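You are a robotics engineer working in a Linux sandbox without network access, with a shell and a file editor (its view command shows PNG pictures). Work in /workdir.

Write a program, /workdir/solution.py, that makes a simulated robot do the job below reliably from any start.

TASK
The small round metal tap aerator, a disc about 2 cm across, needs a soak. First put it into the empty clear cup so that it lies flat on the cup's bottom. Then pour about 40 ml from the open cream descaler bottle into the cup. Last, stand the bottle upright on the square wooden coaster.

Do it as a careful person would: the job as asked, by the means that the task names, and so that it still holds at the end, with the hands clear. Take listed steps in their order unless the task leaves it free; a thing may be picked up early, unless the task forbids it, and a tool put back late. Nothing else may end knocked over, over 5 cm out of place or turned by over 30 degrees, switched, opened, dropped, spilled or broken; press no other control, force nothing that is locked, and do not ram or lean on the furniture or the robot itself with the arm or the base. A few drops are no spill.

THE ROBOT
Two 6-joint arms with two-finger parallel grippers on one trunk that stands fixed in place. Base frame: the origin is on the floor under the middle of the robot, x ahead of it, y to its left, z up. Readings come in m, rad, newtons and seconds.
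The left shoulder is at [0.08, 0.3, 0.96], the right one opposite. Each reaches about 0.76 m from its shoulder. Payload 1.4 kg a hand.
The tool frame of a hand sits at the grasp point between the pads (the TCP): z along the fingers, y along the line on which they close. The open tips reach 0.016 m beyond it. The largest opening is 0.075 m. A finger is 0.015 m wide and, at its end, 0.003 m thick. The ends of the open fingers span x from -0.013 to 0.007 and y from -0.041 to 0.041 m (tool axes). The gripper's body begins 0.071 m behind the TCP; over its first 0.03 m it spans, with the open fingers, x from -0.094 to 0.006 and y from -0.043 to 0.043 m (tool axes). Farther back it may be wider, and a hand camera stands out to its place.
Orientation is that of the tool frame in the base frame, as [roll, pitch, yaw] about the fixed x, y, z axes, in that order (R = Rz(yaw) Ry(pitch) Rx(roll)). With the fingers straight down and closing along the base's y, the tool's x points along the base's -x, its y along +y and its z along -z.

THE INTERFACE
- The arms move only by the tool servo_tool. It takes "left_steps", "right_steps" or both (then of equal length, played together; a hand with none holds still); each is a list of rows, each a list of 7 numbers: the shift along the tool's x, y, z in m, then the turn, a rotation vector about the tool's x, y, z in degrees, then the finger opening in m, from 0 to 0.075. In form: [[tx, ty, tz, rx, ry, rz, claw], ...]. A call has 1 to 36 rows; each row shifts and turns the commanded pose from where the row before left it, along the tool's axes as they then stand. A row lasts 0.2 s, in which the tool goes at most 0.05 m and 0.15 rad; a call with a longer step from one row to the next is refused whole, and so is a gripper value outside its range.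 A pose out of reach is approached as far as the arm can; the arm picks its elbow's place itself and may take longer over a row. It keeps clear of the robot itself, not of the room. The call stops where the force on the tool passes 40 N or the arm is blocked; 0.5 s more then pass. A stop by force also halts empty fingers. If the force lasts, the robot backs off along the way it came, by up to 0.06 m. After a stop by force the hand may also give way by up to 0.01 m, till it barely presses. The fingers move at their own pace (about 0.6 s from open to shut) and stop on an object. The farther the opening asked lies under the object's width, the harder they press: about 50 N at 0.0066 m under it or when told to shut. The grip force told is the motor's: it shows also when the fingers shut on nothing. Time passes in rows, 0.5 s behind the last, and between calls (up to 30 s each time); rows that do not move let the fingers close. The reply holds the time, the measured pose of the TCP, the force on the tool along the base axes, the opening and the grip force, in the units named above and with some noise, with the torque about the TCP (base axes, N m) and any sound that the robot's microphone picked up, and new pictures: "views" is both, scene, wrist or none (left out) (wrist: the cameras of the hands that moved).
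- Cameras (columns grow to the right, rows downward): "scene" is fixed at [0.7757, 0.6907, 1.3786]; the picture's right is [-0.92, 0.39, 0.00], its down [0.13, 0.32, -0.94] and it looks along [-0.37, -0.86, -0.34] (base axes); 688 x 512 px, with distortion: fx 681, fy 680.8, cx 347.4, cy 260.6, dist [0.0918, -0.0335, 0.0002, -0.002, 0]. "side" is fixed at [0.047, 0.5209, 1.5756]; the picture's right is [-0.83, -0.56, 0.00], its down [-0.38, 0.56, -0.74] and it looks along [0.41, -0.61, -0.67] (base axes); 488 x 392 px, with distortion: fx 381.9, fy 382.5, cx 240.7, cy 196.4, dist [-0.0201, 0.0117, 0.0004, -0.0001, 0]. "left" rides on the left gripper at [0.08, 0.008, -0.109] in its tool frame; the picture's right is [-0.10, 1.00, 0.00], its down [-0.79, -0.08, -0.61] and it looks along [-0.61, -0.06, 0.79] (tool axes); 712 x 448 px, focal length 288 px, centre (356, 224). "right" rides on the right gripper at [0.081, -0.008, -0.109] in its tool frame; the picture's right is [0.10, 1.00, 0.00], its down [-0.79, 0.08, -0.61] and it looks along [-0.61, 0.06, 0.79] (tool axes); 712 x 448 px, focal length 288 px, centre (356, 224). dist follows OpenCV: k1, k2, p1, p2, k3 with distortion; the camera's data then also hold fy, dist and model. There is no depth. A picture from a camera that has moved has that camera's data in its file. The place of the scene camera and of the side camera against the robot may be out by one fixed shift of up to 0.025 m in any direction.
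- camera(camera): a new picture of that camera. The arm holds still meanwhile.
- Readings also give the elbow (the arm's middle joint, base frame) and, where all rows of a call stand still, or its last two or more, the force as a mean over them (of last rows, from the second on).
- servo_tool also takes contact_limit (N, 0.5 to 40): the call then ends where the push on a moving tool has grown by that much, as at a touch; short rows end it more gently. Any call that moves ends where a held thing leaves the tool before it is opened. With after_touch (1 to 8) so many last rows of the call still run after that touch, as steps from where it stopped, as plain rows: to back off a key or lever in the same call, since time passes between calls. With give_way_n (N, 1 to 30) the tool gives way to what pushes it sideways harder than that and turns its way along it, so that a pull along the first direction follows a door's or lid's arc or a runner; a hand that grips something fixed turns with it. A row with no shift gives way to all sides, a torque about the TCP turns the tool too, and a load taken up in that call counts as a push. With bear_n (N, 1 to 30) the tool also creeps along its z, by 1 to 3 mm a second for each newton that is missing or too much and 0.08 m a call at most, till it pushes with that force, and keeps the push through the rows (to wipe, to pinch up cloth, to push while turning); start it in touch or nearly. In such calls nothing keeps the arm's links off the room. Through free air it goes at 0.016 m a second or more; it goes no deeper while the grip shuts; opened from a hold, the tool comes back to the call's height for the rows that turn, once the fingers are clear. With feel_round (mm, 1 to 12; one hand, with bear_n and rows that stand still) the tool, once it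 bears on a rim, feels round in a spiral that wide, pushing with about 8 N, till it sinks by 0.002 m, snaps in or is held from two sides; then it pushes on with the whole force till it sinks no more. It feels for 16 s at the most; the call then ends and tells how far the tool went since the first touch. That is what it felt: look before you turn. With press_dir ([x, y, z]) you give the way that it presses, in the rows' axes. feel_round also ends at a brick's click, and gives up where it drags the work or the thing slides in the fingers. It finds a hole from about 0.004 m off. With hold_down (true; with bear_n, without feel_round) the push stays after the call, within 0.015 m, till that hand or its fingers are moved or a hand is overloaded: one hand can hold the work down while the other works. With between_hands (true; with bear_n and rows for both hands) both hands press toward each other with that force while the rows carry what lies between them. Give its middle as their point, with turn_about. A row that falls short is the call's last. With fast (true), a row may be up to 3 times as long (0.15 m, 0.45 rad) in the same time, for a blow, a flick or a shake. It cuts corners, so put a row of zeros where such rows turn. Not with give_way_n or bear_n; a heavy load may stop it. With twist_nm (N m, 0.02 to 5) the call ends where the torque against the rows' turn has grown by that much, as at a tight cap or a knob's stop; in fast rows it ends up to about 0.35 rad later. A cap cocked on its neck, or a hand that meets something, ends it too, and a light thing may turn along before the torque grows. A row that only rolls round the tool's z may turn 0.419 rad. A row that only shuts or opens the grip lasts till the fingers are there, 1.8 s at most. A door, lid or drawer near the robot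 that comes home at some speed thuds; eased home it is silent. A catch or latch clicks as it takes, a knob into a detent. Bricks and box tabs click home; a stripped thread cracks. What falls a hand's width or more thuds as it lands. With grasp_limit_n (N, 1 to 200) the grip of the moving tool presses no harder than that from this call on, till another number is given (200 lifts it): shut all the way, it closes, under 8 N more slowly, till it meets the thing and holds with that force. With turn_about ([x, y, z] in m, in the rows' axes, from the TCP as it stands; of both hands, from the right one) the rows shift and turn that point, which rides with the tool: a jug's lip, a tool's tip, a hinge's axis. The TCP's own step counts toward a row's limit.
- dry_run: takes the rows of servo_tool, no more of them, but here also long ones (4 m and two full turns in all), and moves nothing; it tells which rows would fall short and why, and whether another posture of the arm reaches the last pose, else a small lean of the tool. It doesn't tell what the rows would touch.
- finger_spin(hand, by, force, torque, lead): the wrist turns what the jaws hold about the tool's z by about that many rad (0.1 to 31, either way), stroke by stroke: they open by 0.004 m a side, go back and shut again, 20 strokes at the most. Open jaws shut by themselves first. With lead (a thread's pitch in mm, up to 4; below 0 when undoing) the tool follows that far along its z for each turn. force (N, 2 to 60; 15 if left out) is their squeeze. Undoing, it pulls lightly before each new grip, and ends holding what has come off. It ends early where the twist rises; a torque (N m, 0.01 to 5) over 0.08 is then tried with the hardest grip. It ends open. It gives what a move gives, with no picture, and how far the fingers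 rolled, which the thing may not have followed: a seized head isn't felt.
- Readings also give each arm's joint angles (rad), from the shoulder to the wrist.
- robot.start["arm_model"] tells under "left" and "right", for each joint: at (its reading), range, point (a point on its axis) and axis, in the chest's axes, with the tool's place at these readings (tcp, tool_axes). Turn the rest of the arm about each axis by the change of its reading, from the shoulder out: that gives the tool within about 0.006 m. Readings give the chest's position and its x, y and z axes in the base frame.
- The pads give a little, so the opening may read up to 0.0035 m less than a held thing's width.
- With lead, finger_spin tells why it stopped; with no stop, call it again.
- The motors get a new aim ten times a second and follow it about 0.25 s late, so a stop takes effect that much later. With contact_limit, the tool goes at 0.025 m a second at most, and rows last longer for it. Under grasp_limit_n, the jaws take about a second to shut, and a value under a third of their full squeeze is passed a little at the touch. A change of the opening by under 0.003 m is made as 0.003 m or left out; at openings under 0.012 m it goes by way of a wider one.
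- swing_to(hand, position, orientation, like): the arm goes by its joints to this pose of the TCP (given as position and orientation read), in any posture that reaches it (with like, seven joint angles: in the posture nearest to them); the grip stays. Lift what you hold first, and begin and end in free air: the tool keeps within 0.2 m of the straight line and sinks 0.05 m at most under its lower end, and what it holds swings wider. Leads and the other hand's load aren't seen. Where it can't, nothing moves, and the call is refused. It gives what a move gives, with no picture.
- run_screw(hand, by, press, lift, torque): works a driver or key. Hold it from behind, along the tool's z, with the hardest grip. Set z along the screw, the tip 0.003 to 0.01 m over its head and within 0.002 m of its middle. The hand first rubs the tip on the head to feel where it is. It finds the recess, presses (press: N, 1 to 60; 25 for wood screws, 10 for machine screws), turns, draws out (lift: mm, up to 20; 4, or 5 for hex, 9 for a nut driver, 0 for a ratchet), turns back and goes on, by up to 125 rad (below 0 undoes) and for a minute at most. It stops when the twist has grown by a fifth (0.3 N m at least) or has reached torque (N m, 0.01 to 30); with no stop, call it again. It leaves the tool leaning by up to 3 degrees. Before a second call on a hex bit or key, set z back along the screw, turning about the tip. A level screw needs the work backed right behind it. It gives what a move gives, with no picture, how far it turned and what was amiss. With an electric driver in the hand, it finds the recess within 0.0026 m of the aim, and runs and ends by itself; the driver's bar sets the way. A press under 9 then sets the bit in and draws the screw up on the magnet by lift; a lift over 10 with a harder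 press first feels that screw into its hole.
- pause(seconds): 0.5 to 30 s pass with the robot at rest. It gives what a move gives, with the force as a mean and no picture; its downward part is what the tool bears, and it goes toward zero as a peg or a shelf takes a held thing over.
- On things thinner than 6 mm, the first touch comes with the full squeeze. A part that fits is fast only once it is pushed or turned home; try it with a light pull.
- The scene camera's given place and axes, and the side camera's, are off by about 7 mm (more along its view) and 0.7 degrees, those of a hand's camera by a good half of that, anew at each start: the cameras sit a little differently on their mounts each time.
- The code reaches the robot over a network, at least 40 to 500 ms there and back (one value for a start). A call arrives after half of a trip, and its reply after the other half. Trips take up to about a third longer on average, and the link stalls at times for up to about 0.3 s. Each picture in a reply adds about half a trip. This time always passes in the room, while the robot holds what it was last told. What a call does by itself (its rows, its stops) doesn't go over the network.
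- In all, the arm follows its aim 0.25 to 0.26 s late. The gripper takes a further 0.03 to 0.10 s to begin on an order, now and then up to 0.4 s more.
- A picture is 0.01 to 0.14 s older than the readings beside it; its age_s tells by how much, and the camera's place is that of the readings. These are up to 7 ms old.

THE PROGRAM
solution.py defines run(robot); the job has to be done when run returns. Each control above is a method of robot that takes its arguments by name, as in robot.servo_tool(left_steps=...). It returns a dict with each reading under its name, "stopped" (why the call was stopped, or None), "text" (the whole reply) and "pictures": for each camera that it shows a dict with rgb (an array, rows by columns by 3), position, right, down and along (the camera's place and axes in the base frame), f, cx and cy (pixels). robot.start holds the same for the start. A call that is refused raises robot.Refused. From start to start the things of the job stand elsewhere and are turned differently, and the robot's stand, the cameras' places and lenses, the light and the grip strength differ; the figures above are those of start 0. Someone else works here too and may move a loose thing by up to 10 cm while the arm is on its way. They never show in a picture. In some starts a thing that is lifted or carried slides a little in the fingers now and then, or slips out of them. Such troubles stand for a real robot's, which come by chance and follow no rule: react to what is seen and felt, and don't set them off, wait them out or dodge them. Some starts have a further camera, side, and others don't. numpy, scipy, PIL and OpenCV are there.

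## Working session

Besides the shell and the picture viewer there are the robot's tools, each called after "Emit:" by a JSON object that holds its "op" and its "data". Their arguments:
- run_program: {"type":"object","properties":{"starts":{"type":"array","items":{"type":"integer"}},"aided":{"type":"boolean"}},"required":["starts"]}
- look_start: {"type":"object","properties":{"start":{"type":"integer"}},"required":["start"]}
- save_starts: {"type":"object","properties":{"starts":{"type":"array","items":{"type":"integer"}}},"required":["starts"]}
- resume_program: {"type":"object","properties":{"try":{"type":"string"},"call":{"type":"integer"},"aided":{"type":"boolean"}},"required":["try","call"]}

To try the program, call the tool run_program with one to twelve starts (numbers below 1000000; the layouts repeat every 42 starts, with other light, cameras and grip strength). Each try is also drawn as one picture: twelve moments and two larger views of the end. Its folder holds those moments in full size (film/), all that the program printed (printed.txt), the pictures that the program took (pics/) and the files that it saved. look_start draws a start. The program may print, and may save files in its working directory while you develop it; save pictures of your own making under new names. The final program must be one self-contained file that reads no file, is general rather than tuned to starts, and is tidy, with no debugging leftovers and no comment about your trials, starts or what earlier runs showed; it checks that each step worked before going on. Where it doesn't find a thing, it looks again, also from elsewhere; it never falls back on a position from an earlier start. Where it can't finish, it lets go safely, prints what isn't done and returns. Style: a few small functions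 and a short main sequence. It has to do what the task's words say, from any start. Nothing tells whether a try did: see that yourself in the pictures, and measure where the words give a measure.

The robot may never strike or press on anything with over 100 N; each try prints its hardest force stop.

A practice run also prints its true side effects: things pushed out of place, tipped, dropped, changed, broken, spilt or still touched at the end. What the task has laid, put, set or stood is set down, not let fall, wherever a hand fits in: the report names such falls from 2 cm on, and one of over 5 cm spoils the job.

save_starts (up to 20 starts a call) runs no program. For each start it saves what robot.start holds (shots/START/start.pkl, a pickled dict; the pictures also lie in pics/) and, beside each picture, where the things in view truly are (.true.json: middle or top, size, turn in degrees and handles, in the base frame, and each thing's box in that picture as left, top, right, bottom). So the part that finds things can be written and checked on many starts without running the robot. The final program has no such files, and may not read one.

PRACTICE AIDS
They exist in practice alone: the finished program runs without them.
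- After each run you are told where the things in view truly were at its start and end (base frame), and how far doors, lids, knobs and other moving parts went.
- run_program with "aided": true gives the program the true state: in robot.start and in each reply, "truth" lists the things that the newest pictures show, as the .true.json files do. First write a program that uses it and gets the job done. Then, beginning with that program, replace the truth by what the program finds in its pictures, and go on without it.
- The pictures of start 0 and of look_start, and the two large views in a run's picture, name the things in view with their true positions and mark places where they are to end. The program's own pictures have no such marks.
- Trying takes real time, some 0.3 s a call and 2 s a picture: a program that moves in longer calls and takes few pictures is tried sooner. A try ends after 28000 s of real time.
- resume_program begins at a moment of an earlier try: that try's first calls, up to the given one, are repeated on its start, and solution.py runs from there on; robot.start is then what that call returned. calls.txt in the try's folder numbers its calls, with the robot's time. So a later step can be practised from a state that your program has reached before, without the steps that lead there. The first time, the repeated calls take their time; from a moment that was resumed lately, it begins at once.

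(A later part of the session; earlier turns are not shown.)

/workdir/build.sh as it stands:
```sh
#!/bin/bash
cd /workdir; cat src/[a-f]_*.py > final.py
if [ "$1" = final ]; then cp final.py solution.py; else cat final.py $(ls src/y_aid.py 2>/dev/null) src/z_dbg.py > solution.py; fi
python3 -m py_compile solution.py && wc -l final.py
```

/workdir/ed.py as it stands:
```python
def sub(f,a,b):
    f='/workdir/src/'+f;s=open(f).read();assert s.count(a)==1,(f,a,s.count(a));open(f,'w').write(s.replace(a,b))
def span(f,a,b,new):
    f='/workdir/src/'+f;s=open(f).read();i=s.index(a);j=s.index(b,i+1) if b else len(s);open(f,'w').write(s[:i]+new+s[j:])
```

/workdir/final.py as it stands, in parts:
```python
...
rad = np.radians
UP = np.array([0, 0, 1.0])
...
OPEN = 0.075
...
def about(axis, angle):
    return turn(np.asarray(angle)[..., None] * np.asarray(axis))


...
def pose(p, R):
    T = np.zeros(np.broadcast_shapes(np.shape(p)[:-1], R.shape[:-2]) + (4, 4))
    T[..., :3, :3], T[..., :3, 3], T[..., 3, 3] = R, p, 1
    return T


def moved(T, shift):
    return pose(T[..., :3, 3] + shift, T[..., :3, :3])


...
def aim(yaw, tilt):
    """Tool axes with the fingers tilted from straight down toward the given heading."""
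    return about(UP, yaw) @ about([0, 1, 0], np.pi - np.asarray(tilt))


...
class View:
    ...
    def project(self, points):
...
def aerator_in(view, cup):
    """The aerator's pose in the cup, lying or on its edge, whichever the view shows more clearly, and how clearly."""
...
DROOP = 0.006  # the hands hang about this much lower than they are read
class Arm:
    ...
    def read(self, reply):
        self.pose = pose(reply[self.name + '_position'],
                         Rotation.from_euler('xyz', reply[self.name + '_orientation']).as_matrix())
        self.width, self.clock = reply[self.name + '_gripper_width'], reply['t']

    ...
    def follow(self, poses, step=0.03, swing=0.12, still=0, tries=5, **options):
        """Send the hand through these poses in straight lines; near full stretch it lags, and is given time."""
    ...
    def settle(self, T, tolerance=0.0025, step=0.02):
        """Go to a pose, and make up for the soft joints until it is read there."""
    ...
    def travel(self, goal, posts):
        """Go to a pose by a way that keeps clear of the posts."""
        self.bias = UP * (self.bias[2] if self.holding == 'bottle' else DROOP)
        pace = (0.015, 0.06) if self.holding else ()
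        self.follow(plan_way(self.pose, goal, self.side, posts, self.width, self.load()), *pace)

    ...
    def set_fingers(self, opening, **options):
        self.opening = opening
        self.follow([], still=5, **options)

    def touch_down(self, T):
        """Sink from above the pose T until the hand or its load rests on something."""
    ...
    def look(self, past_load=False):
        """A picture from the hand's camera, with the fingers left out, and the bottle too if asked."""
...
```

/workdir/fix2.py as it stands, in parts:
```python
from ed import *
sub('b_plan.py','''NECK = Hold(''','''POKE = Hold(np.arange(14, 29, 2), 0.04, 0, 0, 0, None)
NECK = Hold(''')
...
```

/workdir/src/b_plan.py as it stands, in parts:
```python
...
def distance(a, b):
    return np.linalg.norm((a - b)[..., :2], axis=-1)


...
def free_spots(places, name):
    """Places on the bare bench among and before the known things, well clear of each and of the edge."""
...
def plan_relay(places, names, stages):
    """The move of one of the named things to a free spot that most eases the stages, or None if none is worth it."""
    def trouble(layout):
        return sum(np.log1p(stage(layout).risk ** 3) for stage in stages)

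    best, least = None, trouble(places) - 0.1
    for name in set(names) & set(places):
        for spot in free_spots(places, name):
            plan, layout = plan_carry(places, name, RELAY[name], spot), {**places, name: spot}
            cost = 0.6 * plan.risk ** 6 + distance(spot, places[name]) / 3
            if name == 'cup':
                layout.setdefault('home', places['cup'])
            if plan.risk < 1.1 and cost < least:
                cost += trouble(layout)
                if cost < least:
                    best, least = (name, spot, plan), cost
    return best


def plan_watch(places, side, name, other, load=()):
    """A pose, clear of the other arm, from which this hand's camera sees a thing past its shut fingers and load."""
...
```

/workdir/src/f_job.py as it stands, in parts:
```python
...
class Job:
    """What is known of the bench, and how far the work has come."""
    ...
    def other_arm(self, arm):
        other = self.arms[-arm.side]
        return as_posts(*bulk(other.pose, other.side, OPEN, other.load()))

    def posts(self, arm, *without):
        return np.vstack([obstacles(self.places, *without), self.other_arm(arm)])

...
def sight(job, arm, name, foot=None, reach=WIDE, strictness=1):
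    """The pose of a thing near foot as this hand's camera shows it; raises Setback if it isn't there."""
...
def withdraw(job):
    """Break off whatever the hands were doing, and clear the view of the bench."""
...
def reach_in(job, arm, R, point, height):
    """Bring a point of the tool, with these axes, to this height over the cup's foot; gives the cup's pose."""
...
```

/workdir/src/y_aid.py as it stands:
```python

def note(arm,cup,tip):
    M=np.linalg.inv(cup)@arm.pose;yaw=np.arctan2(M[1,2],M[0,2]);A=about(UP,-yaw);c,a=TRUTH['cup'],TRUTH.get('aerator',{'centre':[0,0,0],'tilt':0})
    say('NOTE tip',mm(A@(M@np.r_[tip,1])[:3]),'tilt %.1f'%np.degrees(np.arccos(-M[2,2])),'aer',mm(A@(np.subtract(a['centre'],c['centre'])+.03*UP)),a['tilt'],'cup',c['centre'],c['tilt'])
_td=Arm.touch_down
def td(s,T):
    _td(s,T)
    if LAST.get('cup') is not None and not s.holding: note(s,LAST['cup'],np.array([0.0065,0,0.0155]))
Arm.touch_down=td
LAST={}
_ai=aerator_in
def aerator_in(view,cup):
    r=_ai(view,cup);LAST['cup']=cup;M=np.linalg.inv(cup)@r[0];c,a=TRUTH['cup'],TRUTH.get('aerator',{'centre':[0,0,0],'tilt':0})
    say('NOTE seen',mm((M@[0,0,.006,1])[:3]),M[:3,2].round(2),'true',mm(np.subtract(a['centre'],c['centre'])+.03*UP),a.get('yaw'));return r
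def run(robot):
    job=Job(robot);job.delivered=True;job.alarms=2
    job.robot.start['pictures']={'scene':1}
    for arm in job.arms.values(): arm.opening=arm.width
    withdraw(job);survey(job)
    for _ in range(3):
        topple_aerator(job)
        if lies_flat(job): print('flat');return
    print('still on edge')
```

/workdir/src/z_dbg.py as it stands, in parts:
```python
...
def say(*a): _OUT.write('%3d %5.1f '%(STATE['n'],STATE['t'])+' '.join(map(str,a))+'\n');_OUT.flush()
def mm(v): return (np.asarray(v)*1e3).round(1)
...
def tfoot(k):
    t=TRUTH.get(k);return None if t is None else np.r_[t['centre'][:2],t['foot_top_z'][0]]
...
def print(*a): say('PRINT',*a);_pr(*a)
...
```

Emit:
{"op": "resume_program", "data": {"try": "051_start52", "call": 88, "aided": true}}

```text
start 52: the program ran to its end; ended at 191 s after 1 calls; force stops 0; side effects: dose cup was pushed out of place; picture: runs/055_start52/film.png
truly, at the start (base frame, m): tap aerator middle [0.542, 0.067, 0.906], turned 163.0 degrees; dosing cup middle [0.603, -0.024, 0.93], turned 119.0 degrees; descaler bottle middle [0.738, 0.03, 0.965], turned 163.0 degrees; split wooden coaster middle [0.681, -0.152, 0.906], turned 86.0 degrees; paint pad middle [0.58, 0.226, 0.927], turned -90.0 degrees; touch-up paint tray middle [0.58, 0.46, 0.91], turned -90.0 degrees; pressure sprayer middle [0.68, -0.395, 1.006], turned -90.0 degrees; right tool drawer middle [0.686, -0.23, 0.761], slid to 0.0 (shut 0.0, open 0.336); left tool drawer middle [0.686, 0.43, 0.761], slid to 0.0 (shut 0.0, open 0.336); sprayer vent key middle [0.726, -0.394, 1.056], slid to -0.0 (shut 0.0, open 0.003); glue gun switch middle [0.772, 0.362, 0.935], turned to -0.0 degrees (shut 0.0, open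 40.0); trimmer battery middle [0.63, 0.6, 0.932], turned -90.0 degrees; sprayer thumb trigger middle [0.68, -0.456, 1.105], slid to -0.0 (shut 0.0, open 0.003); sprayer pump handle middle [0.68, -0.394, 1.141], slid to -0.0 (shut 0.0, open 0.09); glue gun middle [0.819, 0.35, 0.915], turned -90.0 degrees; soap bar middle [0.269, -0.686, 0.973], turned 179.0 degrees
truly, at the end (base frame, m): tap aerator middle [0.585, -0.117, 0.914], turned 109.0 degrees; dosing cup middle [0.573, -0.119, 0.93], turned 120.0 degrees; descaler bottle middle [0.738, 0.03, 0.965], turned 163.0 degrees; split wooden coaster middle [0.681, -0.152, 0.906], turned 86.0 degrees; paint pad middle [0.58, 0.226, 0.927], turned -90.0 degrees; sprayer pump handle middle [0.68, -0.394, 1.141], slid to -0.0 (shut 0.0, open 0.09); touch-up paint tray middle [0.58, 0.46, 0.91], turned -90.0 degrees; soap bar middle [0.266, -0.686, 1.0], turned -177.0 degrees; soap bar middle [0.269, -0.686, 0.973], turned 179.0 degrees; sprayer thumb trigger middle [0.68, -0.456, 1.105], slid to -0.0 (shut 0.0, open 0.003); toothpaste tube middle [0.146, -0.677, 1.03], turned -179.0 degrees; pressure sprayer middle [0.68, -0.395, 1.006], turned -90.0 degrees; sprayer vent key middle [0.726, -0.394, 1.056], slid to -0.0 (shut 0.0, open 0.003); shampoo bottle flip lid middle [0.032, -0.677, 1.166], turned to -0.0 degrees (shut 0.0, open 150.0); toothpaste tube middle [0.14, -0.723, 1.03], turned -176.0 degrees
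truly, parts that move: right tool drawer slides from 0 (shut) to 336 (open) mm: 0 at the start, 0 to 0 on the way, 0 at the end; left tool drawer slides from 0 (shut) to 336 (open) mm: 0 at the start, 0 to 0 on the way, 0 at the end; sprayer vent key slides from 0 (shut) to 3 (open) mm: -0 at the start, -0 to -0 on the way, -0 at the end; glue gun switch turns from 0 (shut) to 40 (open) degrees: -0 at the start, -0 to -0 on the way, -0 at the end; sprayer thumb trigger slides from 0 (shut) to 3 (open) mm: -0 at the start, -0 to -0 on the way, -0 at the end; sprayer pump handle slides from 0 (shut) to 90 (open) mm: -0 at the start, -0 to -0 on the way, -0 at the end; shampoo bottle flip lid turns from 0 (shut) to 150 (open) degrees: -0 at the start, -0 to -0 on the way, -0 at the end
Refused: 0.0751 is not a number from 0 to 0.075
```

```bash
cd /workdir; sed -i 's/arm.opening=arm.width/arm.opening=float(np.clip(arm.width,0,OPEN))/' src/y_aid.py; ./build.sh
```

```text
1326 final.py
```

Emit:
{"op": "resume_program", "data": {"try": "051_start52", "call": 88, "aided": true}}

```text
start 52: the program ran to its end; ended at 238 s after 21 calls; force stops 0; side effects: dose cup was pushed out of place; picture: runs/056_start52/film.png
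truly, at the start (base frame, m): tap aerator middle [0.542, 0.067, 0.906], turned 163.0 degrees; dosing cup middle [0.603, -0.024, 0.93], turned 119.0 degrees; descaler bottle middle [0.738, 0.03, 0.965], turned 163.0 degrees; split wooden coaster middle [0.681, -0.152, 0.906], turned 86.0 degrees; paint pad middle [0.58, 0.226, 0.927], turned -90.0 degrees; touch-up paint tray middle [0.58, 0.46, 0.91], turned -90.0 degrees; pressure sprayer middle [0.68, -0.395, 1.006], turned -90.0 degrees; right tool drawer middle [0.686, -0.23, 0.761], slid to 0.0 (shut 0.0, open 0.336); left tool drawer middle [0.686, 0.43, 0.761], slid to 0.0 (shut 0.0, open 0.336); sprayer vent key middle [0.726, -0.394, 1.056], slid to -0.0 (shut 0.0, open 0.003); glue gun switch middle [0.772, 0.362, 0.935], turned to -0.0 degrees (shut 0.0, open 40.0); trimmer battery middle [0.63, 0.6, 0.932], turned -90.0 degrees; sprayer thumb trigger middle [0.68, -0.456, 1.105], slid to -0.0 (shut 0.0, open 0.003); sprayer pump handle middle [0.68, -0.394, 1.141], slid to -0.0 (shut 0.0, open 0.09); glue gun middle [0.819, 0.35, 0.915], turned -90.0 degrees; soap bar middle [0.269, -0.686, 0.973], turned 179.0 degrees
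truly, at the end (base frame, m): tap aerator middle [0.585, -0.117, 0.914], turned 109.0 degrees; dosing cup middle [0.573, -0.119, 0.93], turned 120.0 degrees; descaler bottle middle [0.738, 0.03, 0.965], turned 163.0 degrees; split wooden coaster middle [0.681, -0.152, 0.906], turned 86.0 degrees; pressure sprayer middle [0.68, -0.395, 1.006], turned -90.0 degrees; sprayer pump handle middle [0.68, -0.394, 1.141], slid to -0.0 (shut 0.0, open 0.09); right tool drawer middle [0.686, -0.23, 0.761], slid to 0.0 (shut 0.0, open 0.336); sprayer vent key middle [0.726, -0.394, 1.056], slid to -0.0 (shut 0.0, open 0.003); sprayer thumb trigger middle [0.68, -0.456, 1.105], slid to -0.0 (shut 0.0, open 0.003); descaler cap middle [0.85, -0.03, 0.91], turned 0.0 degrees; paint pad middle [0.58, 0.226, 0.927], turned -90.0 degrees; touch-up paint tray middle [0.58, 0.46, 0.91], turned -90.0 degrees
truly, parts that move: right tool drawer slides from 0 (shut) to 336 (open) mm: 0 at the start, 0 to 0 on the way, 0 at the end; left tool drawer slides from 0 (shut) to 336 (open) mm: 0 at the start, 0 to 0 on the way, 0 at the end; sprayer vent key slides from 0 (shut) to 3 (open) mm: -0 at the start, -0 to -0 on the way, -0 at the end; glue gun switch turns from 0 (shut) to 40 (open) degrees: -0 at the start, -0 to -0 on the way, -0 at the end; sprayer thumb trigger slides from 0 (shut) to 3 (open) mm: -0 at the start, -0 to -0 on the way, -0 at the end; sprayer pump handle slides from 0 (shut) to 90 (open) mm: -0 at the start, -0 to -0 on the way, -0 at the end; shampoo bottle flip lid turns from 0 (shut) to 150 (open) degrees: -0 at the start, -0 to -0 on the way, -0 at the end
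<run_path>.Setback: the cup is not where it was
```

```bash
cd /workdir; grep -e NOTE -e prepare -e relay -e aerator_in -e PRINT -e touch_down -e Error -e TEXT runs/056*/out.txt | cut -c1-190
```

```text
 18 225.8 plan_relay (0 calls) ('cup', array([ 0.571, -0.21 ,  0.9  ]), np.float64(0.0), -1)
    plan = prepare(job, RELAY, plan_toppling, plan_return)
  File "solution.py", line 1089, in prepare
```

```bash
cd /workdir; cut -c1-220 runs/056*/out.txt | head -30; grep -n "front_edge" runs/051_start52/out.txt
```

```text
  1 192.0 travel (1 calls) left to [0.3  0.33 1.14] -20/43 err [0.8 0.2 6.1]
  2 193.8 set_fingers (1 calls) left 0.075 -> 0.0751
  3 195.2 travel (1 calls) right to [ 0.3  -0.33  1.14] 20/43 err [-0.2 -0.4  9.4]
  4 197.3 set_fingers (1 calls) right 0.075 -> 0.0751
  9 203.0 camera_offset (0 calls) (array([-1.9,  0.8, -5.6]), np.float64(2.67))
 14 209.2 camera_offset (0 calls) (array([ 0.2,  0.8, -4.2]), np.float64(3.09))
 15 209.2 survey#0 {'coaster': (19.0, -13.0), 'pad': (25.0, -14.0), 'pad end': (0.605, 0.248), 'bottle': (27.0, -10.0), 'cap': (0.875, -0.03), 'sprayer': (0.0, -10.0)} missing {'cup'}
 16 223.7 travel (1 calls) left to [0.3  0.2  1.08] -5/21 err [-1.6  0.4  5.6]
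 18 225.8 survey#1 {'coaster': (19.0, -13.0), 'pad': (20.0, -19.0), 'pad end': (0.6, 0.243), 'bottle': (27.0, -10.0), 'cap': (0.875, -0.03), 'cup': (37.0, -36.0), 'sprayer': (0.0, -10.0)} missing set()
 18 225.8 front_edge (0 calls) 0.516
 18 225.8 plan_relay (0 calls) ('cup', array([ 0.571, -0.21 ,  0.9  ]), np.float64(0.0), -1)
 19 234.3 set_fingers (1 calls) right 0.075 -> 0.0751
 20 237.7 travel (1 calls) right to [ 0.532 -0.172  1.01 ] 12/48 err [-4.  -1.6  4.9]
 21 237.7 fit#2 cup 0.74 moved [ 13.7 -18.5  14. ] lean [ 3.9 -1.7] vs truth [ 50.7 -54.5  20. ] tilt 0
 21 237.7 Traceback (most recent call last):
  File "solution.py", line 1426, in run
    try: _run(Spy(robot))
         ~~~~^^^^^^^^^^^^
  File "solution.py", line 1347, in run
    topple_aerator(job)
    ~~~~~~~~~~~~~~^^^^^
  File "solution.py", line 1150, in topple_aerator
    plan = prepare(job, RELAY, plan_toppling, plan_return)
  File "solution.py", line 1394, in g
    n=STATE['n'];r=f(*a,**k);say(name,'(%d calls)'%(STATE['n']-n),fmt(r,*a,**k));return r
                   ~^^^^^^^^
  File "solution.py", line 1089, in prepare
    set_down(job, take(job, name, RELAY[name], carry), spot)
                  ~~~~^^^^^^^^^^^^^^^^^^^^^^^^^^^^^^^
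  File "solution.py", line 1394, in g
4: 14  19.4 front_edge (0 calls) 0.514
338:358 679.4 front_edge (0 calls) 0.502
353:383 742.0 front_edge (0 calls) 0.502
368:408 804.1 front_edge (0 calls) 0.502
383:433 865.7 front_edge (0 calls) 0.502
398:458 926.9 front_edge (0 calls) 0.502
413:483 988.4 front_edge (0 calls) 0.502
428:508 1048.4 front_edge (0 calls) 0.502
443:533 1109.8 front_edge (0 calls) 0.502
458:558 1169.1 front_edge (0 calls) 0.502
```

```bash
cd /workdir; sed -i "s/    withdraw(job);survey(job)/    job.places['cup']=tfoot('cup');job.sighted.add('cup');withdraw(job);survey(job)/" src/y_aid.py; ./build.sh
```

```text
1326 final.py
```

Emit:
{"op": "resume_program", "data": {"try": "051_start52", "call": 87, "aided": true}}

```text
start 52: the program ran to its end; ended at 917 s after 419 calls; force stops 0; side effects: dose cup was pushed out of place; picture: runs/057_start52/film.png
truly, at the start (base frame, m): tap aerator middle [0.542, 0.067, 0.906], turned 163.0 degrees; dosing cup middle [0.603, -0.024, 0.93], turned 119.0 degrees; descaler bottle middle [0.738, 0.03, 0.965], turned 163.0 degrees; split wooden coaster middle [0.681, -0.152, 0.906], turned 86.0 degrees; paint pad middle [0.58, 0.226, 0.927], turned -90.0 degrees; touch-up paint tray middle [0.58, 0.46, 0.91], turned -90.0 degrees; pressure sprayer middle [0.68, -0.395, 1.006], turned -90.0 degrees; right tool drawer middle [0.686, -0.23, 0.761], slid to 0.0 (shut 0.0, open 0.336); left tool drawer middle [0.686, 0.43, 0.761], slid to 0.0 (shut 0.0, open 0.336); sprayer vent key middle [0.726, -0.394, 1.056], slid to -0.0 (shut 0.0, open 0.003); glue gun switch middle [0.772, 0.362, 0.935], turned to -0.0 degrees (shut 0.0, open 40.0); trimmer battery middle [0.63,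 0.6, 0.932], turned -90.0 degrees; sprayer thumb trigger middle [0.68, -0.456, 1.105], slid to -0.0 (shut 0.0, open 0.003); sprayer pump handle middle [0.68, -0.394, 1.141], slid to -0.0 (shut 0.0, open 0.09); glue gun middle [0.819, 0.35, 0.915], turned -90.0 degrees; soap bar middle [0.269, -0.686, 0.973], turned 179.0 degrees
truly, at the end (base frame, m): tap aerator middle [0.586, -0.244, 0.914], turned 92.0 degrees; dosing cup middle [0.574, -0.24, 0.93], turned 106.0 degrees; descaler bottle middle [0.738, 0.03, 0.965], turned 163.0 degrees; split wooden coaster middle [0.681, -0.152, 0.906], turned 86.0 degrees; paint pad middle [0.58, 0.226, 0.927], turned -90.0 degrees; sprayer pump handle middle [0.68, -0.394, 1.141], slid to -0.0 (shut 0.0, open 0.09); touch-up paint tray middle [0.58, 0.46, 0.91], turned -90.0 degrees; soap bar middle [0.266, -0.686, 1.0], turned -177.0 degrees; soap bar middle [0.269, -0.686, 0.973], turned 179.0 degrees; toothpaste tube middle [0.146, -0.677, 1.03], turned -179.0 degrees; sprayer thumb trigger middle [0.68, -0.456, 1.105], slid to -0.0 (shut 0.0, open 0.003); pressure sprayer middle [0.68, -0.395, 1.006], turned -90.0 degrees; sprayer vent key middle [0.726, -0.394, 1.056], slid to -0.0 (shut 0.0, open 0.003); toothpaste tube middle [0.14, -0.723, 1.03], turned -176.0 degrees
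truly, parts that move: right tool drawer slides from 0 (shut) to 336 (open) mm: 0 at the start, 0 to 0 on the way, 0 at the end; left tool drawer slides from 0 (shut) to 336 (open) mm: 0 at the start, 0 to 0 on the way, 0 at the end; sprayer vent key slides from 0 (shut) to 3 (open) mm: -0 at the start, -0 to -0 on the way, -0 at the end; glue gun switch turns from 0 (shut) to 40 (open) degrees: -0 at the start, -0 to -0 on the way, -0 at the end; sprayer thumb trigger slides from 0 (shut) to 3 (open) mm: -0 at the start, -0 to -0 on the way, -0 at the end; sprayer pump handle slides from 0 (shut) to 90 (open) mm: -0 at the start, -0 to -0 on the way, -0 at the end; lantern switch turns from 0 (shut) to 40 (open) degrees: 0 at the start, 0 to 0 on the way, 0 at the end; glue gun trigger slides from 0 (shut) to 14 (open) mm: -0 at the start, -0 to -0 on the way, -0 at the end
still on edge
```

```bash
cd /workdir; grep -e NOTE -e prepare -e relay -e aerator_in -e PRINT -e touch_down -e Error -e TEXT runs/057*/out.txt | cut -c1-190
```

```text
 17 210.7 plan_relay (0 calls) ('cup', array([ 0.569, -0.24 ,  0.9  ]), np.float64(0.0020376742666732), -1)
 40 261.8 touch_down (10 calls) right err [ 6.3  0.4 -0.1] bias [ 2.1 -1.9 -8.9]
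 45 271.2 plan_relay (0 calls) ('cup', array([ 0.569, -0.24 ,  0.9  ]), np.float64(0.0), -1)
 68 305.5 touch_down (9 calls) right err [7.6 0.9 0.8] bias [  1.6   1.  -13. ]
 73 315.5 plan_relay (0 calls) ('cup', array([ 0.569, -0.24 ,  0.9  ]), np.float64(0.0020376742666732), -1)
 96 350.0 touch_down (10 calls) right err [7.5 0.4 0.2] bias [ 2.3 -0.2 -9.2]
101 359.6 plan_relay (0 calls) ('cup', array([ 0.569, -0.24 ,  0.9  ]), np.float64(0.0020376742666732), -1)
125 395.2 touch_down (11 calls) right err [ 7.7  1.4 -0.2] bias [  0.8   0.9 -11.8]
130 405.0 prepare (113 calls) risk 1.25 side -1 take None put [ 0.582 -0.235  0.94 ] 7/27
137 419.9 NOTE seen [ 5.8 -2.1 10. ] [-0.04  0.    1.  ] true [12.  0. 14.] 103.0
137 419.9 aerator_in (0 calls) 1.90 upright 0.99 true tilt 90
142 433.6 NOTE seen [ 9.9  2.2 16.1] [-0.96 -0.26 -0.02] true [12.  0. 14.] 103.0
142 433.6 aerator_in (0 calls) 2.02 upright -0.10 true tilt 90
144 441.9 plan_relay (0 calls) ('cup', array([ 0.569, -0.24 ,  0.9  ]), np.float64(0.0), -1)
166 475.1 touch_down (9 calls) right err [6.9 0.8 0.3] bias [  1.8   1.4 -11.6]
171 484.9 plan_relay (0 calls) ('cup', array([ 0.569, -0.24 ,  0.9  ]), np.float64(0.0020376742666732), -1)
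195 521.3 touch_down (11 calls) right err [6.3 1.3 0.2] bias [  2.    2.5 -12.2]
200 531.2 plan_relay (0 calls) ('cup', array([ 0.569, -0.24 ,  0.9  ]), np.float64(0.0020376742666732), -1)
223 565.9 touch_down (9 calls) right err [5.5 1.2 0.2] bias [  1.9   2.5 -11.3]
228 575.4 plan_relay (0 calls) ('cup', array([ 0.569, -0.24 ,  0.9  ]), np.float64(0.0020376742666732), -1)
252 611.7 touch_down (11 calls) right err [7.3 1.2 0.2] bias [  1.7   2.9 -12.2]
257 621.6 prepare (113 calls) risk 1.20 side -1 take None put [ 0.58  -0.236  0.94 ] 7/27
264 636.4 NOTE seen [11.  -2.9 15.6] [-1.   -0.06  0.03] true [12. -3. 14.] 98.0
264 636.4 aerator_in (0 calls) 1.93 upright 0.01 true tilt 90
272 652.8 NOTE tip [ 9.8 -3.9 23.3] tilt 26.5 aer [12.7 -4.1 14. ] 90 cup [0.583, -0.241, 0.93] 0
272 652.8 touch_down (6 calls) right err [ 1.2  0.  -3.1] bias [ 1.2  0.3 -1.3]
273 654.7 NOTE tip [ 5.9 -4.8 24.1] tilt 24.6 aer [11.7 -4.  14. ] 90 cup [0.584, -0.241, 0.93] 0
274 656.5 NOTE tip [ 1.  -4.9 23.4] tilt 22.5 aer [11.7 -4.  14. ] 90 cup [0.584, -0.241, 0.93] 0
275 658.4 NOTE tip [-1.5 -4.5 22.6] tilt 20.6 aer [11.7 -4.  14. ] 90 cup [0.584, -0.241, 0.93] 0
276 660.2 NOTE tip [-6.7 -4.2 23. ] tilt 19.2 aer [11.8 -3.1 14. ] 90 cup [0.582, -0.241, 0.93] 0
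281 672.7 NOTE seen [ 9.5  1.5 16.4] [-0.99 -0.13 -0.02] true [12. -2. 14.] 96.0
281 672.7 aerator_in (0 calls) 1.96 upright -0.09 true tilt 90
283 681.4 plan_relay (0 calls) ('cup', array([ 0.569, -0.24 ,  0.9  ]), np.float64(0.0020376742666732), -1)
307 718.1 touch_down (11 calls) right err [7.3 1.4 0.2] bias [  1.2   1.5 -12.2]
312 727.6 plan_relay (0 calls) ('cup', array([ 0.569, -0.24 ,  0.9  ]), np.float64(0.0020376742666732), -1)
333 760.6 touch_down (9 calls) right err [4.7 0.7 0.6] bias [ 1.7  1.6 -6.6]
338 770.1 plan_relay (0 calls) ('cup', array([ 0.569, -0.24 ,  0.9  ]), np.float64(0.0), -1)
360 803.9 touch_down (9 calls) right err [5.6 1.  0.9] bias [  2.    2.1 -11.4]
365 813.4 plan_relay (0 calls) ('cup', array([ 0.569, -0.24 ,  0.9  ]), np.float64(0.0020376742666732), -1)
387 847.1 touch_down (9 calls) right err [6.5 0.6 0.8] bias [ 1.9  0.7 -6.8]
392 856.6 prepare (109 calls) risk 1.21 side -1 take None put [ 0.58  -0.234  0.94 ] 7/27
399 871.2 NOTE seen [11.1 -4.9 15.8] [-1.    0.02  0.01] true [11. -4. 14.] 91.0
399 871.2 aerator_in (0 calls) 2.14 upright -0.03 true tilt 90
407 887.5 NOTE tip [ 9.6 -5.4 23.1] tilt 25.6 aer [11.7 -4.7 14. ] 90 cup [0.579, -0.24, 0.93] 0
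407 887.5 touch_down (6 calls) right err [ 0.9  0.2 -3.4] bias [1.3 0.2 0.5]
408 889.4 NOTE tip [ 5.2 -5.6 23.2] tilt 23.6 aer [11.7 -4.8 14. ] 90 cup [0.579, -0.24, 0.93] 0
409 891.1 NOTE tip [ 2.4 -5.5 23.2] tilt 21.6 aer [11.6 -4.9 14. ] 90 cup [0.579, -0.24, 0.93] 0
410 893.1 NOTE tip [-1.5 -5.3 22.2] tilt 19.3 aer [11.6 -5.  14. ] 90 cup [0.579, -0.24, 0.93] 0
411 894.8 NOTE tip [-6.  -4.6 21.7] tilt 18.2 aer [11.6 -5.  14. ] 90 cup [0.579, -0.24, 0.93] 0
412 896.8 NOTE tip [-8.7 -4.2 14.4] tilt 17.5 aer [11.7 -4.1 15. ] 90 cup [0.575, -0.241, 0.93] 0
417 909.2 NOTE seen [ 9.6  0.9 16.8] [-1.   -0.05 -0.01] true [12. -4. 14.] 92.0
417 909.2 aerator_in (0 calls) 1.92 upright -0.07 true tilt 90
419 917.4 PRINT still on edge
```

```bash
cd /workdir; python3 - <<'E'
from ed import *
sub('b_plan.py','''        for spot in free_spots(places, name):
''','''        spots = free_spots(places, name)
        for spot in spots[distance(spots, places[name]) > 0.025]:
''')
E
cat > src/y_aid.py <<'E'

def note(arm,cup,tip,tag=''):
    M=np.linalg.inv(cup)@arm.pose;yaw=np.arctan2(M[1,2],M[0,2]);A=about(UP,-yaw);c,a=TRUTH['cup'],TRUTH.get('aerator',{'centre':[0,0,0],'tilt':0})
    say('NOTE',tag,'tip',mm(A@(M@np.r_[tip,1])[:3]),'tilt %.1f'%np.degrees(np.arccos(-M[2,2])),'cmd',mm((arm.command-arm.pose)[:3,3]),'aer',mm(A@(np.subtract(a['centre'],c['centre'])+.03*UP)),a['tilt'],'cup',c['centre'],c['tilt'])
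def snap(w,name):
    v=w.look();c=v.project(tfoot('cup')+.035*UP).astype(int);im=v.pic['rgb'][max(c[1]-90,0):c[1]+90,max(c[0]-80,0):c[0]+80][::-1,::-1,::-1]
    cv2.imwrite(name+'.png',cv2.resize(im,(400,450),interpolation=cv2.INTER_CUBIC))
def run(robot):
    job=Job(robot);job.delivered=True;job.alarms=2
    job.robot.start['pictures']={'scene':1}
    for arm in job.arms.values(): arm.opening=float(np.clip(arm.width,0,OPEN))
    job.places={k:tfoot(k) for k in ('cup','bottle','coaster','sprayer','pad') if k in TRUTH};withdraw(job)
    job.arms[1].camera_offset=np.array([-1.9,.8,-5.6])/1e3;job.arms[-1].camera_offset=np.array([.2,.8,-4.2])/1e3
    arm,w=job.arms[-1],job.arms[1];tip=np.array([0.0065,0,0.0155])
    R=aim(rad(19),rad(32));arm.set_fingers(0)
    cup=reach_in(job,arm,R,tip,0.062)
    w.set_fingers(0);w.travel(plan_watch(job.places,1,'cup',job.other_arm(w)).put,job.posts(w))
    for k,(opening,d) in enumerate([(0,0.002),(0.013,0.002)]):
        arm.set_fingers(opening)
        if k: cup=sight(job,arm,'cup')
        seen=aerator_in(arm.look(),cup)[0];middle=(seen@[0,0,0.006,1])[:3];say('NOTE seen',mm(middle-cup[:3,3]),seen[:3,2].round(2))
        inward=seen[:3,2]*np.sign(seen[:3,2]@(cup[:3,3]-middle));top=middle+0.0107*cup[:3,2]+d*inward
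        arm.settle(pose(top+0.018*UP-R@tip,R),0.0025,0.006)
        arm.touch_down(pose(top-R@tip,R));note(arm,cup,tip,'touch');snap(w,'s%d0'%k);snap(arm,'s%d1'%k)
        start=arm.pose;arm.follow([moved(start,-0.006*UP)],0.005);note(arm,cup,tip,'press')
        top=(start@np.r_[tip,1])[:3]
        for j,far in enumerate([.005,.01,.015,.02]):
            S=about(np.cross(inward,UP),rad(10)*min(far/.016,1))@R
            arm.follow([pose(top+far*inward-0.006*UP-S@tip,S)],0.005);note(arm,cup,tip,'drag')
            if j in(1,3): snap(w,'s%d%d'%(k,2+j//2))
        arm.bias[2]=DROOP
        arm.follow([moved(arm.pose,0.012*UP),pose(cup[:3,3]+0.065*UP-R@tip,R)],0.006);note(arm,cup,tip,'up')
        if abs(TRUTH['aerator']['tilt']-90)>60: print('flat',k);return
E
./build.sh
```

```text
1327 final.py
```

Emit:
{"op": "resume_program", "data": {"try": "051_start52", "call": 87, "aided": true}}

```text
start 52: the program ran to its end; ended at 293 s after 59 calls; force stops 0; side effects: dose cup was pushed out of place; picture: runs/058_start52/film.png
truly, at the start (base frame, m): tap aerator middle [0.542, 0.067, 0.906], turned 163.0 degrees; dosing cup middle [0.603, -0.024, 0.93], turned 119.0 degrees; descaler bottle middle [0.738, 0.03, 0.965], turned 163.0 degrees; split wooden coaster middle [0.681, -0.152, 0.906], turned 86.0 degrees; paint pad middle [0.58, 0.226, 0.927], turned -90.0 degrees; touch-up paint tray middle [0.58, 0.46, 0.91], turned -90.0 degrees; pressure sprayer middle [0.68, -0.395, 1.006], turned -90.0 degrees; right tool drawer middle [0.686, -0.23, 0.761], slid to 0.0 (shut 0.0, open 0.336); left tool drawer middle [0.686, 0.43, 0.761], slid to 0.0 (shut 0.0, open 0.336); sprayer vent key middle [0.726, -0.394, 1.056], slid to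 -0.0 (shut 0.0, open 0.003); glue gun switch middle [0.772, 0.362, 0.935], turned to -0.0 degrees (shut 0.0, open 40.0); trimmer battery middle [0.63, 0.6, 0.932], turned -90.0 degrees; sprayer thumb trigger middle [0.68, -0.456, 1.105], slid to -0.0 (shut 0.0, open 0.003); sprayer pump handle middle [0.68, -0.394, 1.141], slid to -0.0 (shut 0.0, open 0.09); glue gun middle [0.819, 0.35, 0.915], turned -90.0 degrees; soap bar middle [0.269, -0.686, 0.973], turned 179.0 degrees
truly, at the end (base frame, m): tap aerator middle [0.572, -0.111, 0.914], turned 110.0 degrees; dosing cup middle [0.559, -0.116, 0.93], turned 126.0 degrees; descaler bottle middle [0.738, 0.03, 0.965], turned 163.0 degrees; split wooden coaster middle [0.681, -0.152, 0.906], turned 86.0 degrees; paint pad middle [0.58, 0.226, 0.927], turned -90.0 degrees; right tool drawer middle [0.686, -0.23, 0.761], slid to 0.0 (shut 0.0, open 0.336); descaler cap middle [0.85, -0.03, 0.91], turned 0.0 degrees; pressure sprayer middle [0.68, -0.395, 1.006], turned -90.0 degrees; sprayer vent key middle [0.726, -0.394, 1.056], slid to -0.0 (shut 0.0, open 0.003); sprayer pump handle middle [0.68, -0.394, 1.141], slid to -0.0 (shut 0.0, open 0.09); lantern middle [0.92, 0.15, 0.966], turned 0.0 degrees; lantern switch middle [0.937, 0.102, 0.928], turned to 0.0 degrees (shut 0.0, open 40.0); glue gun switch middle [0.772, 0.362, 0.935], turned to -0.0 degrees (shut 0.0, open 40.0); glue gun middle [0.819, 0.35, 0.915], turned -90.0 degrees; rechargeable battery middle [0.95, 0.07, 0.925], turned 0.0 degrees; rechargeable battery middle [0.95, 0.03, 0.925], turned 0.0 degrees
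truly, parts that move: right tool drawer slides from 0 (shut) to 336 (open) mm: 0 at the start, 0 to 0 on the way, 0 at the end; left tool drawer slides from 0 (shut) to 336 (open) mm: 0 at the start, 0 to 0 on the way, 0 at the end; sprayer vent key slides from 0 (shut) to 3 (open) mm: -0 at the start, -0 to -0 on the way, -0 at the end; glue gun switch turns from 0 (shut) to 40 (open) degrees: -0 at the start, -0 to -0 on the way, -0 at the end; sprayer thumb trigger slides from 0 (shut) to 3 (open) mm: -0 at the start, -0 to -0 on the way, -0 at the end; sprayer pump handle slides from 0 (shut) to 90 (open) mm: -0 at the start, -0 to -0 on the way, -0 at the end; shampoo bottle flip lid turns from 0 (shut) to 150 (open) degrees: -0 at the start, -0 to -0 on the way, -0 at the end; lantern switch turns from 0 (shut) to 40 (open) degrees: 0 at the start, 0 to 0 on the way, 0 at the end
```

```bash
cd /workdir; d=$(ls -d runs/*_start52 | tail -1); echo $d; grep -e NOTE -e PRINT -e touch_down -e Error -e TEXT $d/out.txt | cut -c1-190; python3 - <<E
import cv2,glob,numpy as np
f=sorted(glob.glob('$d/s[01][0-3].png'));ims=[cv2.imread(x) for x in f];print(f)
while len(ims)%4: ims.append(0*ims[0])
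cv2.imwrite('view/a.jpg',np.vstack([np.hstack(ims[i:i+4]) for i in range(0,len(ims),4)]))
E
```

```text
runs/058_start52
 16 223.8 NOTE seen [11.9  1.5 14.5] [-0.97 -0.22 -0.07]
 24 240.0 touch_down (6 calls) right err [ 1.6  0.9 -0.9] bias [-1.4  2.5  0.9]
 24 240.0 NOTE touch tip [11.9 -0.8 24. ] tilt 31.2 cmd [-3.   1.6  0.9] aer [12.4 -0.3 14. ] 90 cup [0.576, -0.118, 0.93] 0
 27 242.6 NOTE press tip [13.2 -0.5 23.7] tilt 31.5 cmd [-2.5  1.9 -4.8] aer [12.4 -0.3 14. ] 90 cup [0.577, -0.118, 0.93] 0
 28 244.6 NOTE drag tip [10.5 -0.8 23.4] tilt 29.4 cmd [-4.4  1.7 -4.7] aer [11.1 -1.  15. ] 83 cup [0.577, -0.118, 0.93] 0
 29 246.7 NOTE drag tip [ 2.9 -1.2 19.6] tilt 25.3 cmd [-2.4  2.7 -1.2] aer [12.6  0.8 14. ] 90 cup [0.577, -0.118, 0.93] 0
 31 250.0 NOTE drag tip [-4.8 -1.4 18.9] tilt 22.6 cmd [-3.7  2.6 -0.7] aer [13.9  1.2 15. ] 86 cup [0.568, -0.118, 0.932] 4
 32 251.7 NOTE drag tip [-8.9 -1.2 18.4] tilt 21.5 cmd [-2.8  2.9 -0.6] aer [12.9  1.6 14. ] 90 cup [0.563, -0.12, 0.93] 0
 34 256.0 NOTE up tip [ 1.3  0.1 58.5] tilt 29.9 cmd [-2.6  3.9 12.4] aer [13.9  1.4 14. ] 90 cup [0.557, -0.122, 0.93] 0
 37 257.9 NOTE seen [12.1  3.8 15.3] [-0.98 -0.2  -0.06]
 49 278.4 touch_down (8 calls) right err [ 2.8  1.4 -3. ] bias [-2.1  4.  -5.4]
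 49 278.4 NOTE touch tip [14.3  1.4 22.5] tilt 31.5 cmd [-4.9  2.6 -5.4] aer [12.9  1.5 15. ] 90 cup [0.565, -0.117, 0.93] 1
 52 280.2 NOTE press tip [17.   1.9 21.6] tilt 32.5 cmd [ -4.3   2.8 -10.5] aer [13.9  1.3 15. ] 90 cup [0.566, -0.116, 0.93] 0
 53 282.2 NOTE drag tip [16.1  1.2 21.5] tilt 30.3 cmd [ -8.    2.8 -10.6] aer [12.9  1.5 15. ] 91 cup [0.567, -0.116, 0.93] 1
 54 284.1 NOTE drag tip [12.4  1.  20.4] tilt 27.2 cmd [-9.3  2.9 -9.8] aer [13.9  1.3 14. ] 90 cup [0.566, -0.116, 0.93] 0
 56 286.5 NOTE drag tip [ 9.2  1.8 19.3] tilt 24.5 cmd [-10.8   1.9  -9. ] aer [13.9  1.3 14. ] 90 cup [0.565, -0.116, 0.93] 0
 57 288.2 NOTE drag tip [ 8.5  2.2 19.5] tilt 24.5 cmd [-14.7   0.8  -9.5] aer [13.6  0.2 15. ] 90 cup [0.564, -0.115, 0.93] 0
 59 292.8 NOTE up tip [ 1.   0.7 56.4] tilt 28.8 cmd [-2.4  4.7 14.5] aer [13.9  1.4 14. ] 90 cup [0.559, -0.116, 0.93] 0
['runs/058_start52/s00.png', 'runs/058_start52/s01.png', 'runs/058_start52/s02.png', 'runs/058_start52/s03.png', 'runs/058_start52/s10.png', 'runs/058_start52/s11.png', 'runs/058_start52/s12.png', 'runs/058_start52/s13.png']
```

View /workdir/view/a.jpg

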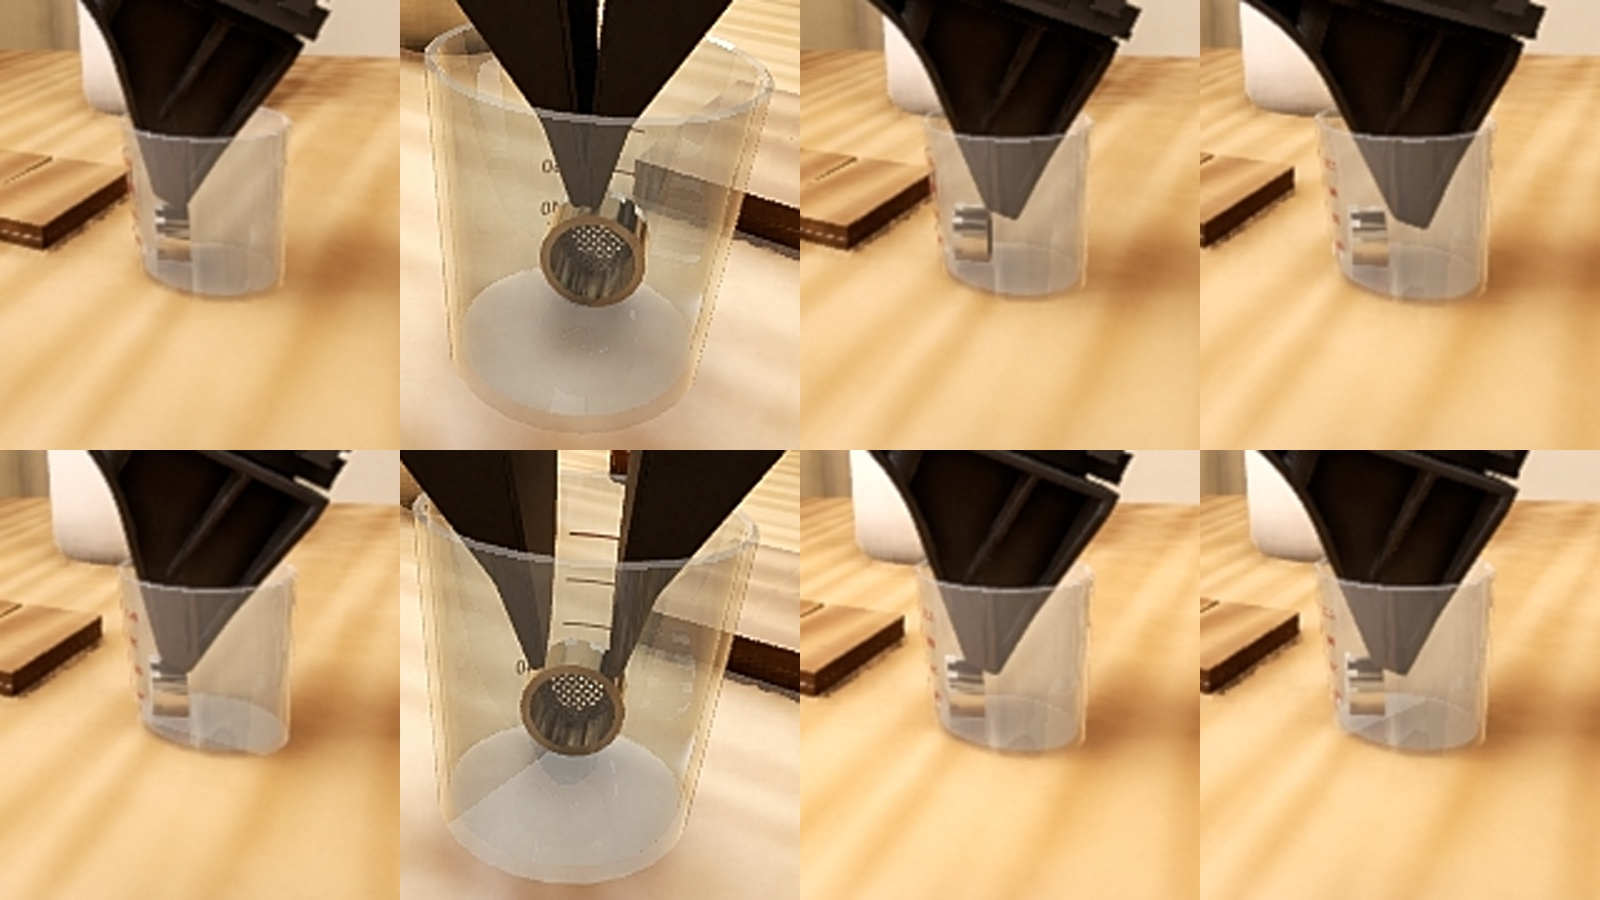

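```bash
cd /workdir; python3 - <<'E'
s=open('src/y_aid.py').read()
i=s.index("    w.set_fingers(0)")
s=s[:i]+'''    for k,d in enumerate([-0.001,0.002,-0.004]):
        if k: cup=sight(job,arm,'cup')
        seen=aerator_in(arm.look(),cup)[0];middle=(seen@[0,0,0.006,1])[:3];say('NOTE seen',mm(middle-cup[:3,3]),seen[:3,2].round(2))
        if seen[2,2]>.7: continue
        inward=seen[:3,2]*np.sign(seen[:3,2]@(cup[:3,3]-middle));top=middle+0.0107*cup[:3,2]+d*inward
        arm.settle(pose(top+0.012*UP-R@tip,R),0.0025,0.006)
        arm.bias[2]=-0.012
        arm.follow([pose(top-R@tip,R)],0.004,still=2);note(arm,cup,tip,'press')
        for j,far in enumerate([.006,.012,.018,.024,.03]):
            S=about(np.cross(inward,UP),rad(12)*min(far/.024,1))@R
            arm.follow([pose(top+far*inward-S@tip,S)],0.005);note(arm,cup,tip,'drag')
            if ((arm.pose@np.r_[tip,1])[:3]-top)@inward>0.017: break
        arm.bias[2]=DROOP
        arm.follow([moved(arm.pose,0.012*UP),pose(cup[:3,3]+0.065*UP-R@tip,R)],0.006);note(arm,cup,tip,'up')
        if abs(TRUTH['aerator']['tilt']-90)>60: print('flat',k);return
'''
open('src/y_aid.py','w').write(s)
E
./build.sh
```

```text
1327 final.py
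```

Emit:
{"op": "resume_program", "data": {"try": "051_start52", "call": 87, "aided": true}}

```text
start 52: the program ran to its end; ended at 282 s after 44 calls; force stops 0; side effects: dose cup was pushed out of place; picture: runs/059_start52/film.png
truly, at the start (base frame, m): tap aerator middle [0.542, 0.067, 0.906], turned 163.0 degrees; dosing cup middle [0.603, -0.024, 0.93], turned 119.0 degrees; descaler bottle middle [0.738, 0.03, 0.965], turned 163.0 degrees; split wooden coaster middle [0.681, -0.152, 0.906], turned 86.0 degrees; paint pad middle [0.58, 0.226, 0.927], turned -90.0 degrees; touch-up paint tray middle [0.58, 0.46, 0.91], turned -90.0 degrees; pressure sprayer middle [0.68, -0.395, 1.006], turned -90.0 degrees; right tool drawer middle [0.686, -0.23, 0.761], slid to 0.0 (shut 0.0, open 0.336); left tool drawer middle [0.686, 0.43, 0.761], slid to 0.0 (shut 0.0, open 0.336); sprayer vent key middle [0.726, -0.394, 1.056], slid to -0.0 (shut 0.0, open 0.003); glue gun switch middle [0.772, 0.362, 0.935], turned to -0.0 degrees (shut 0.0, open 40.0); trimmer battery middle [0.63, 0.6, 0.932], turned -90.0 degrees; sprayer thumb trigger middle [0.68, -0.456, 1.105], slid to -0.0 (shut 0.0, open 0.003); sprayer pump handle middle [0.68, -0.394, 1.141], slid to -0.0 (shut 0.0, open 0.09); glue gun middle [0.819, 0.35, 0.915], turned -90.0 degrees; soap bar middle [0.269, -0.686, 0.973], turned 179.0 degrees
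truly, at the end (base frame, m): tap aerator middle [0.562, -0.111, 0.914], turned 106.0 degrees; dosing cup middle [0.551, -0.116, 0.93], turned 130.0 degrees; descaler bottle middle [0.738, 0.03, 0.965], turned 163.0 degrees; split wooden coaster middle [0.681, -0.152, 0.906], turned 86.0 degrees; right tool drawer middle [0.686, -0.23, 0.761], slid to 0.0 (shut 0.0, open 0.336); pressure sprayer middle [0.68, -0.395, 1.006], turned -90.0 degrees; descaler cap middle [0.85, -0.03, 0.91], turned 0.0 degrees; sprayer vent key middle [0.726, -0.394, 1.056], slid to -0.0 (shut 0.0, open 0.003); sprayer pump handle middle [0.68, -0.394, 1.141], slid to -0.0 (shut 0.0, open 0.09); paint pad middle [0.58, 0.226, 0.927], turned -90.0 degrees; sprayer thumb trigger middle [0.68, -0.456, 1.105], slid to -0.0 (shut 0.0, open 0.003); touch-up paint tray middle [0.58, 0.46, 0.91], turned -90.0 degrees; rechargeable battery middle [0.95, 0.03, 0.925], turned 0.0 degrees; pipe coupling middle [0.984, -0.174, 1.01], turned -90.0 degrees; pipe nut middle [0.984, -0.182, 0.915], turned -90.0 degrees; rechargeable battery middle [0.95, 0.07, 0.925], turned 0.0 degrees
truly, parts that move: right tool drawer slides from 0 (shut) to 336 (open) mm: 0 at the start, 0 to 0 on the way, 0 at the end; left tool drawer slides from 0 (shut) to 336 (open) mm: 0 at the start, 0 to 0 on the way, 0 at the end; sprayer vent key slides from 0 (shut) to 3 (open) mm: -0 at the start, -0 to -0 on the way, -0 at the end; glue gun switch turns from 0 (shut) to 40 (open) degrees: -0 at the start, -0 to -0 on the way, -0 at the end; sprayer thumb trigger slides from 0 (shut) to 3 (open) mm: -0 at the start, -0 to -0 on the way, -0 at the end; sprayer pump handle slides from 0 (shut) to 90 (open) mm: -0 at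 the start, -0 to -0 on the way, -0 at the end; shampoo bottle flip lid turns from 0 (shut) to 150 (open) degrees: -0 at the start, -0 to -0 on the way, -0 at the end; lantern switch turns from 0 (shut) to 40 (open) degrees: 0 at the start, 0 to 0 on the way, 0 at the end
```

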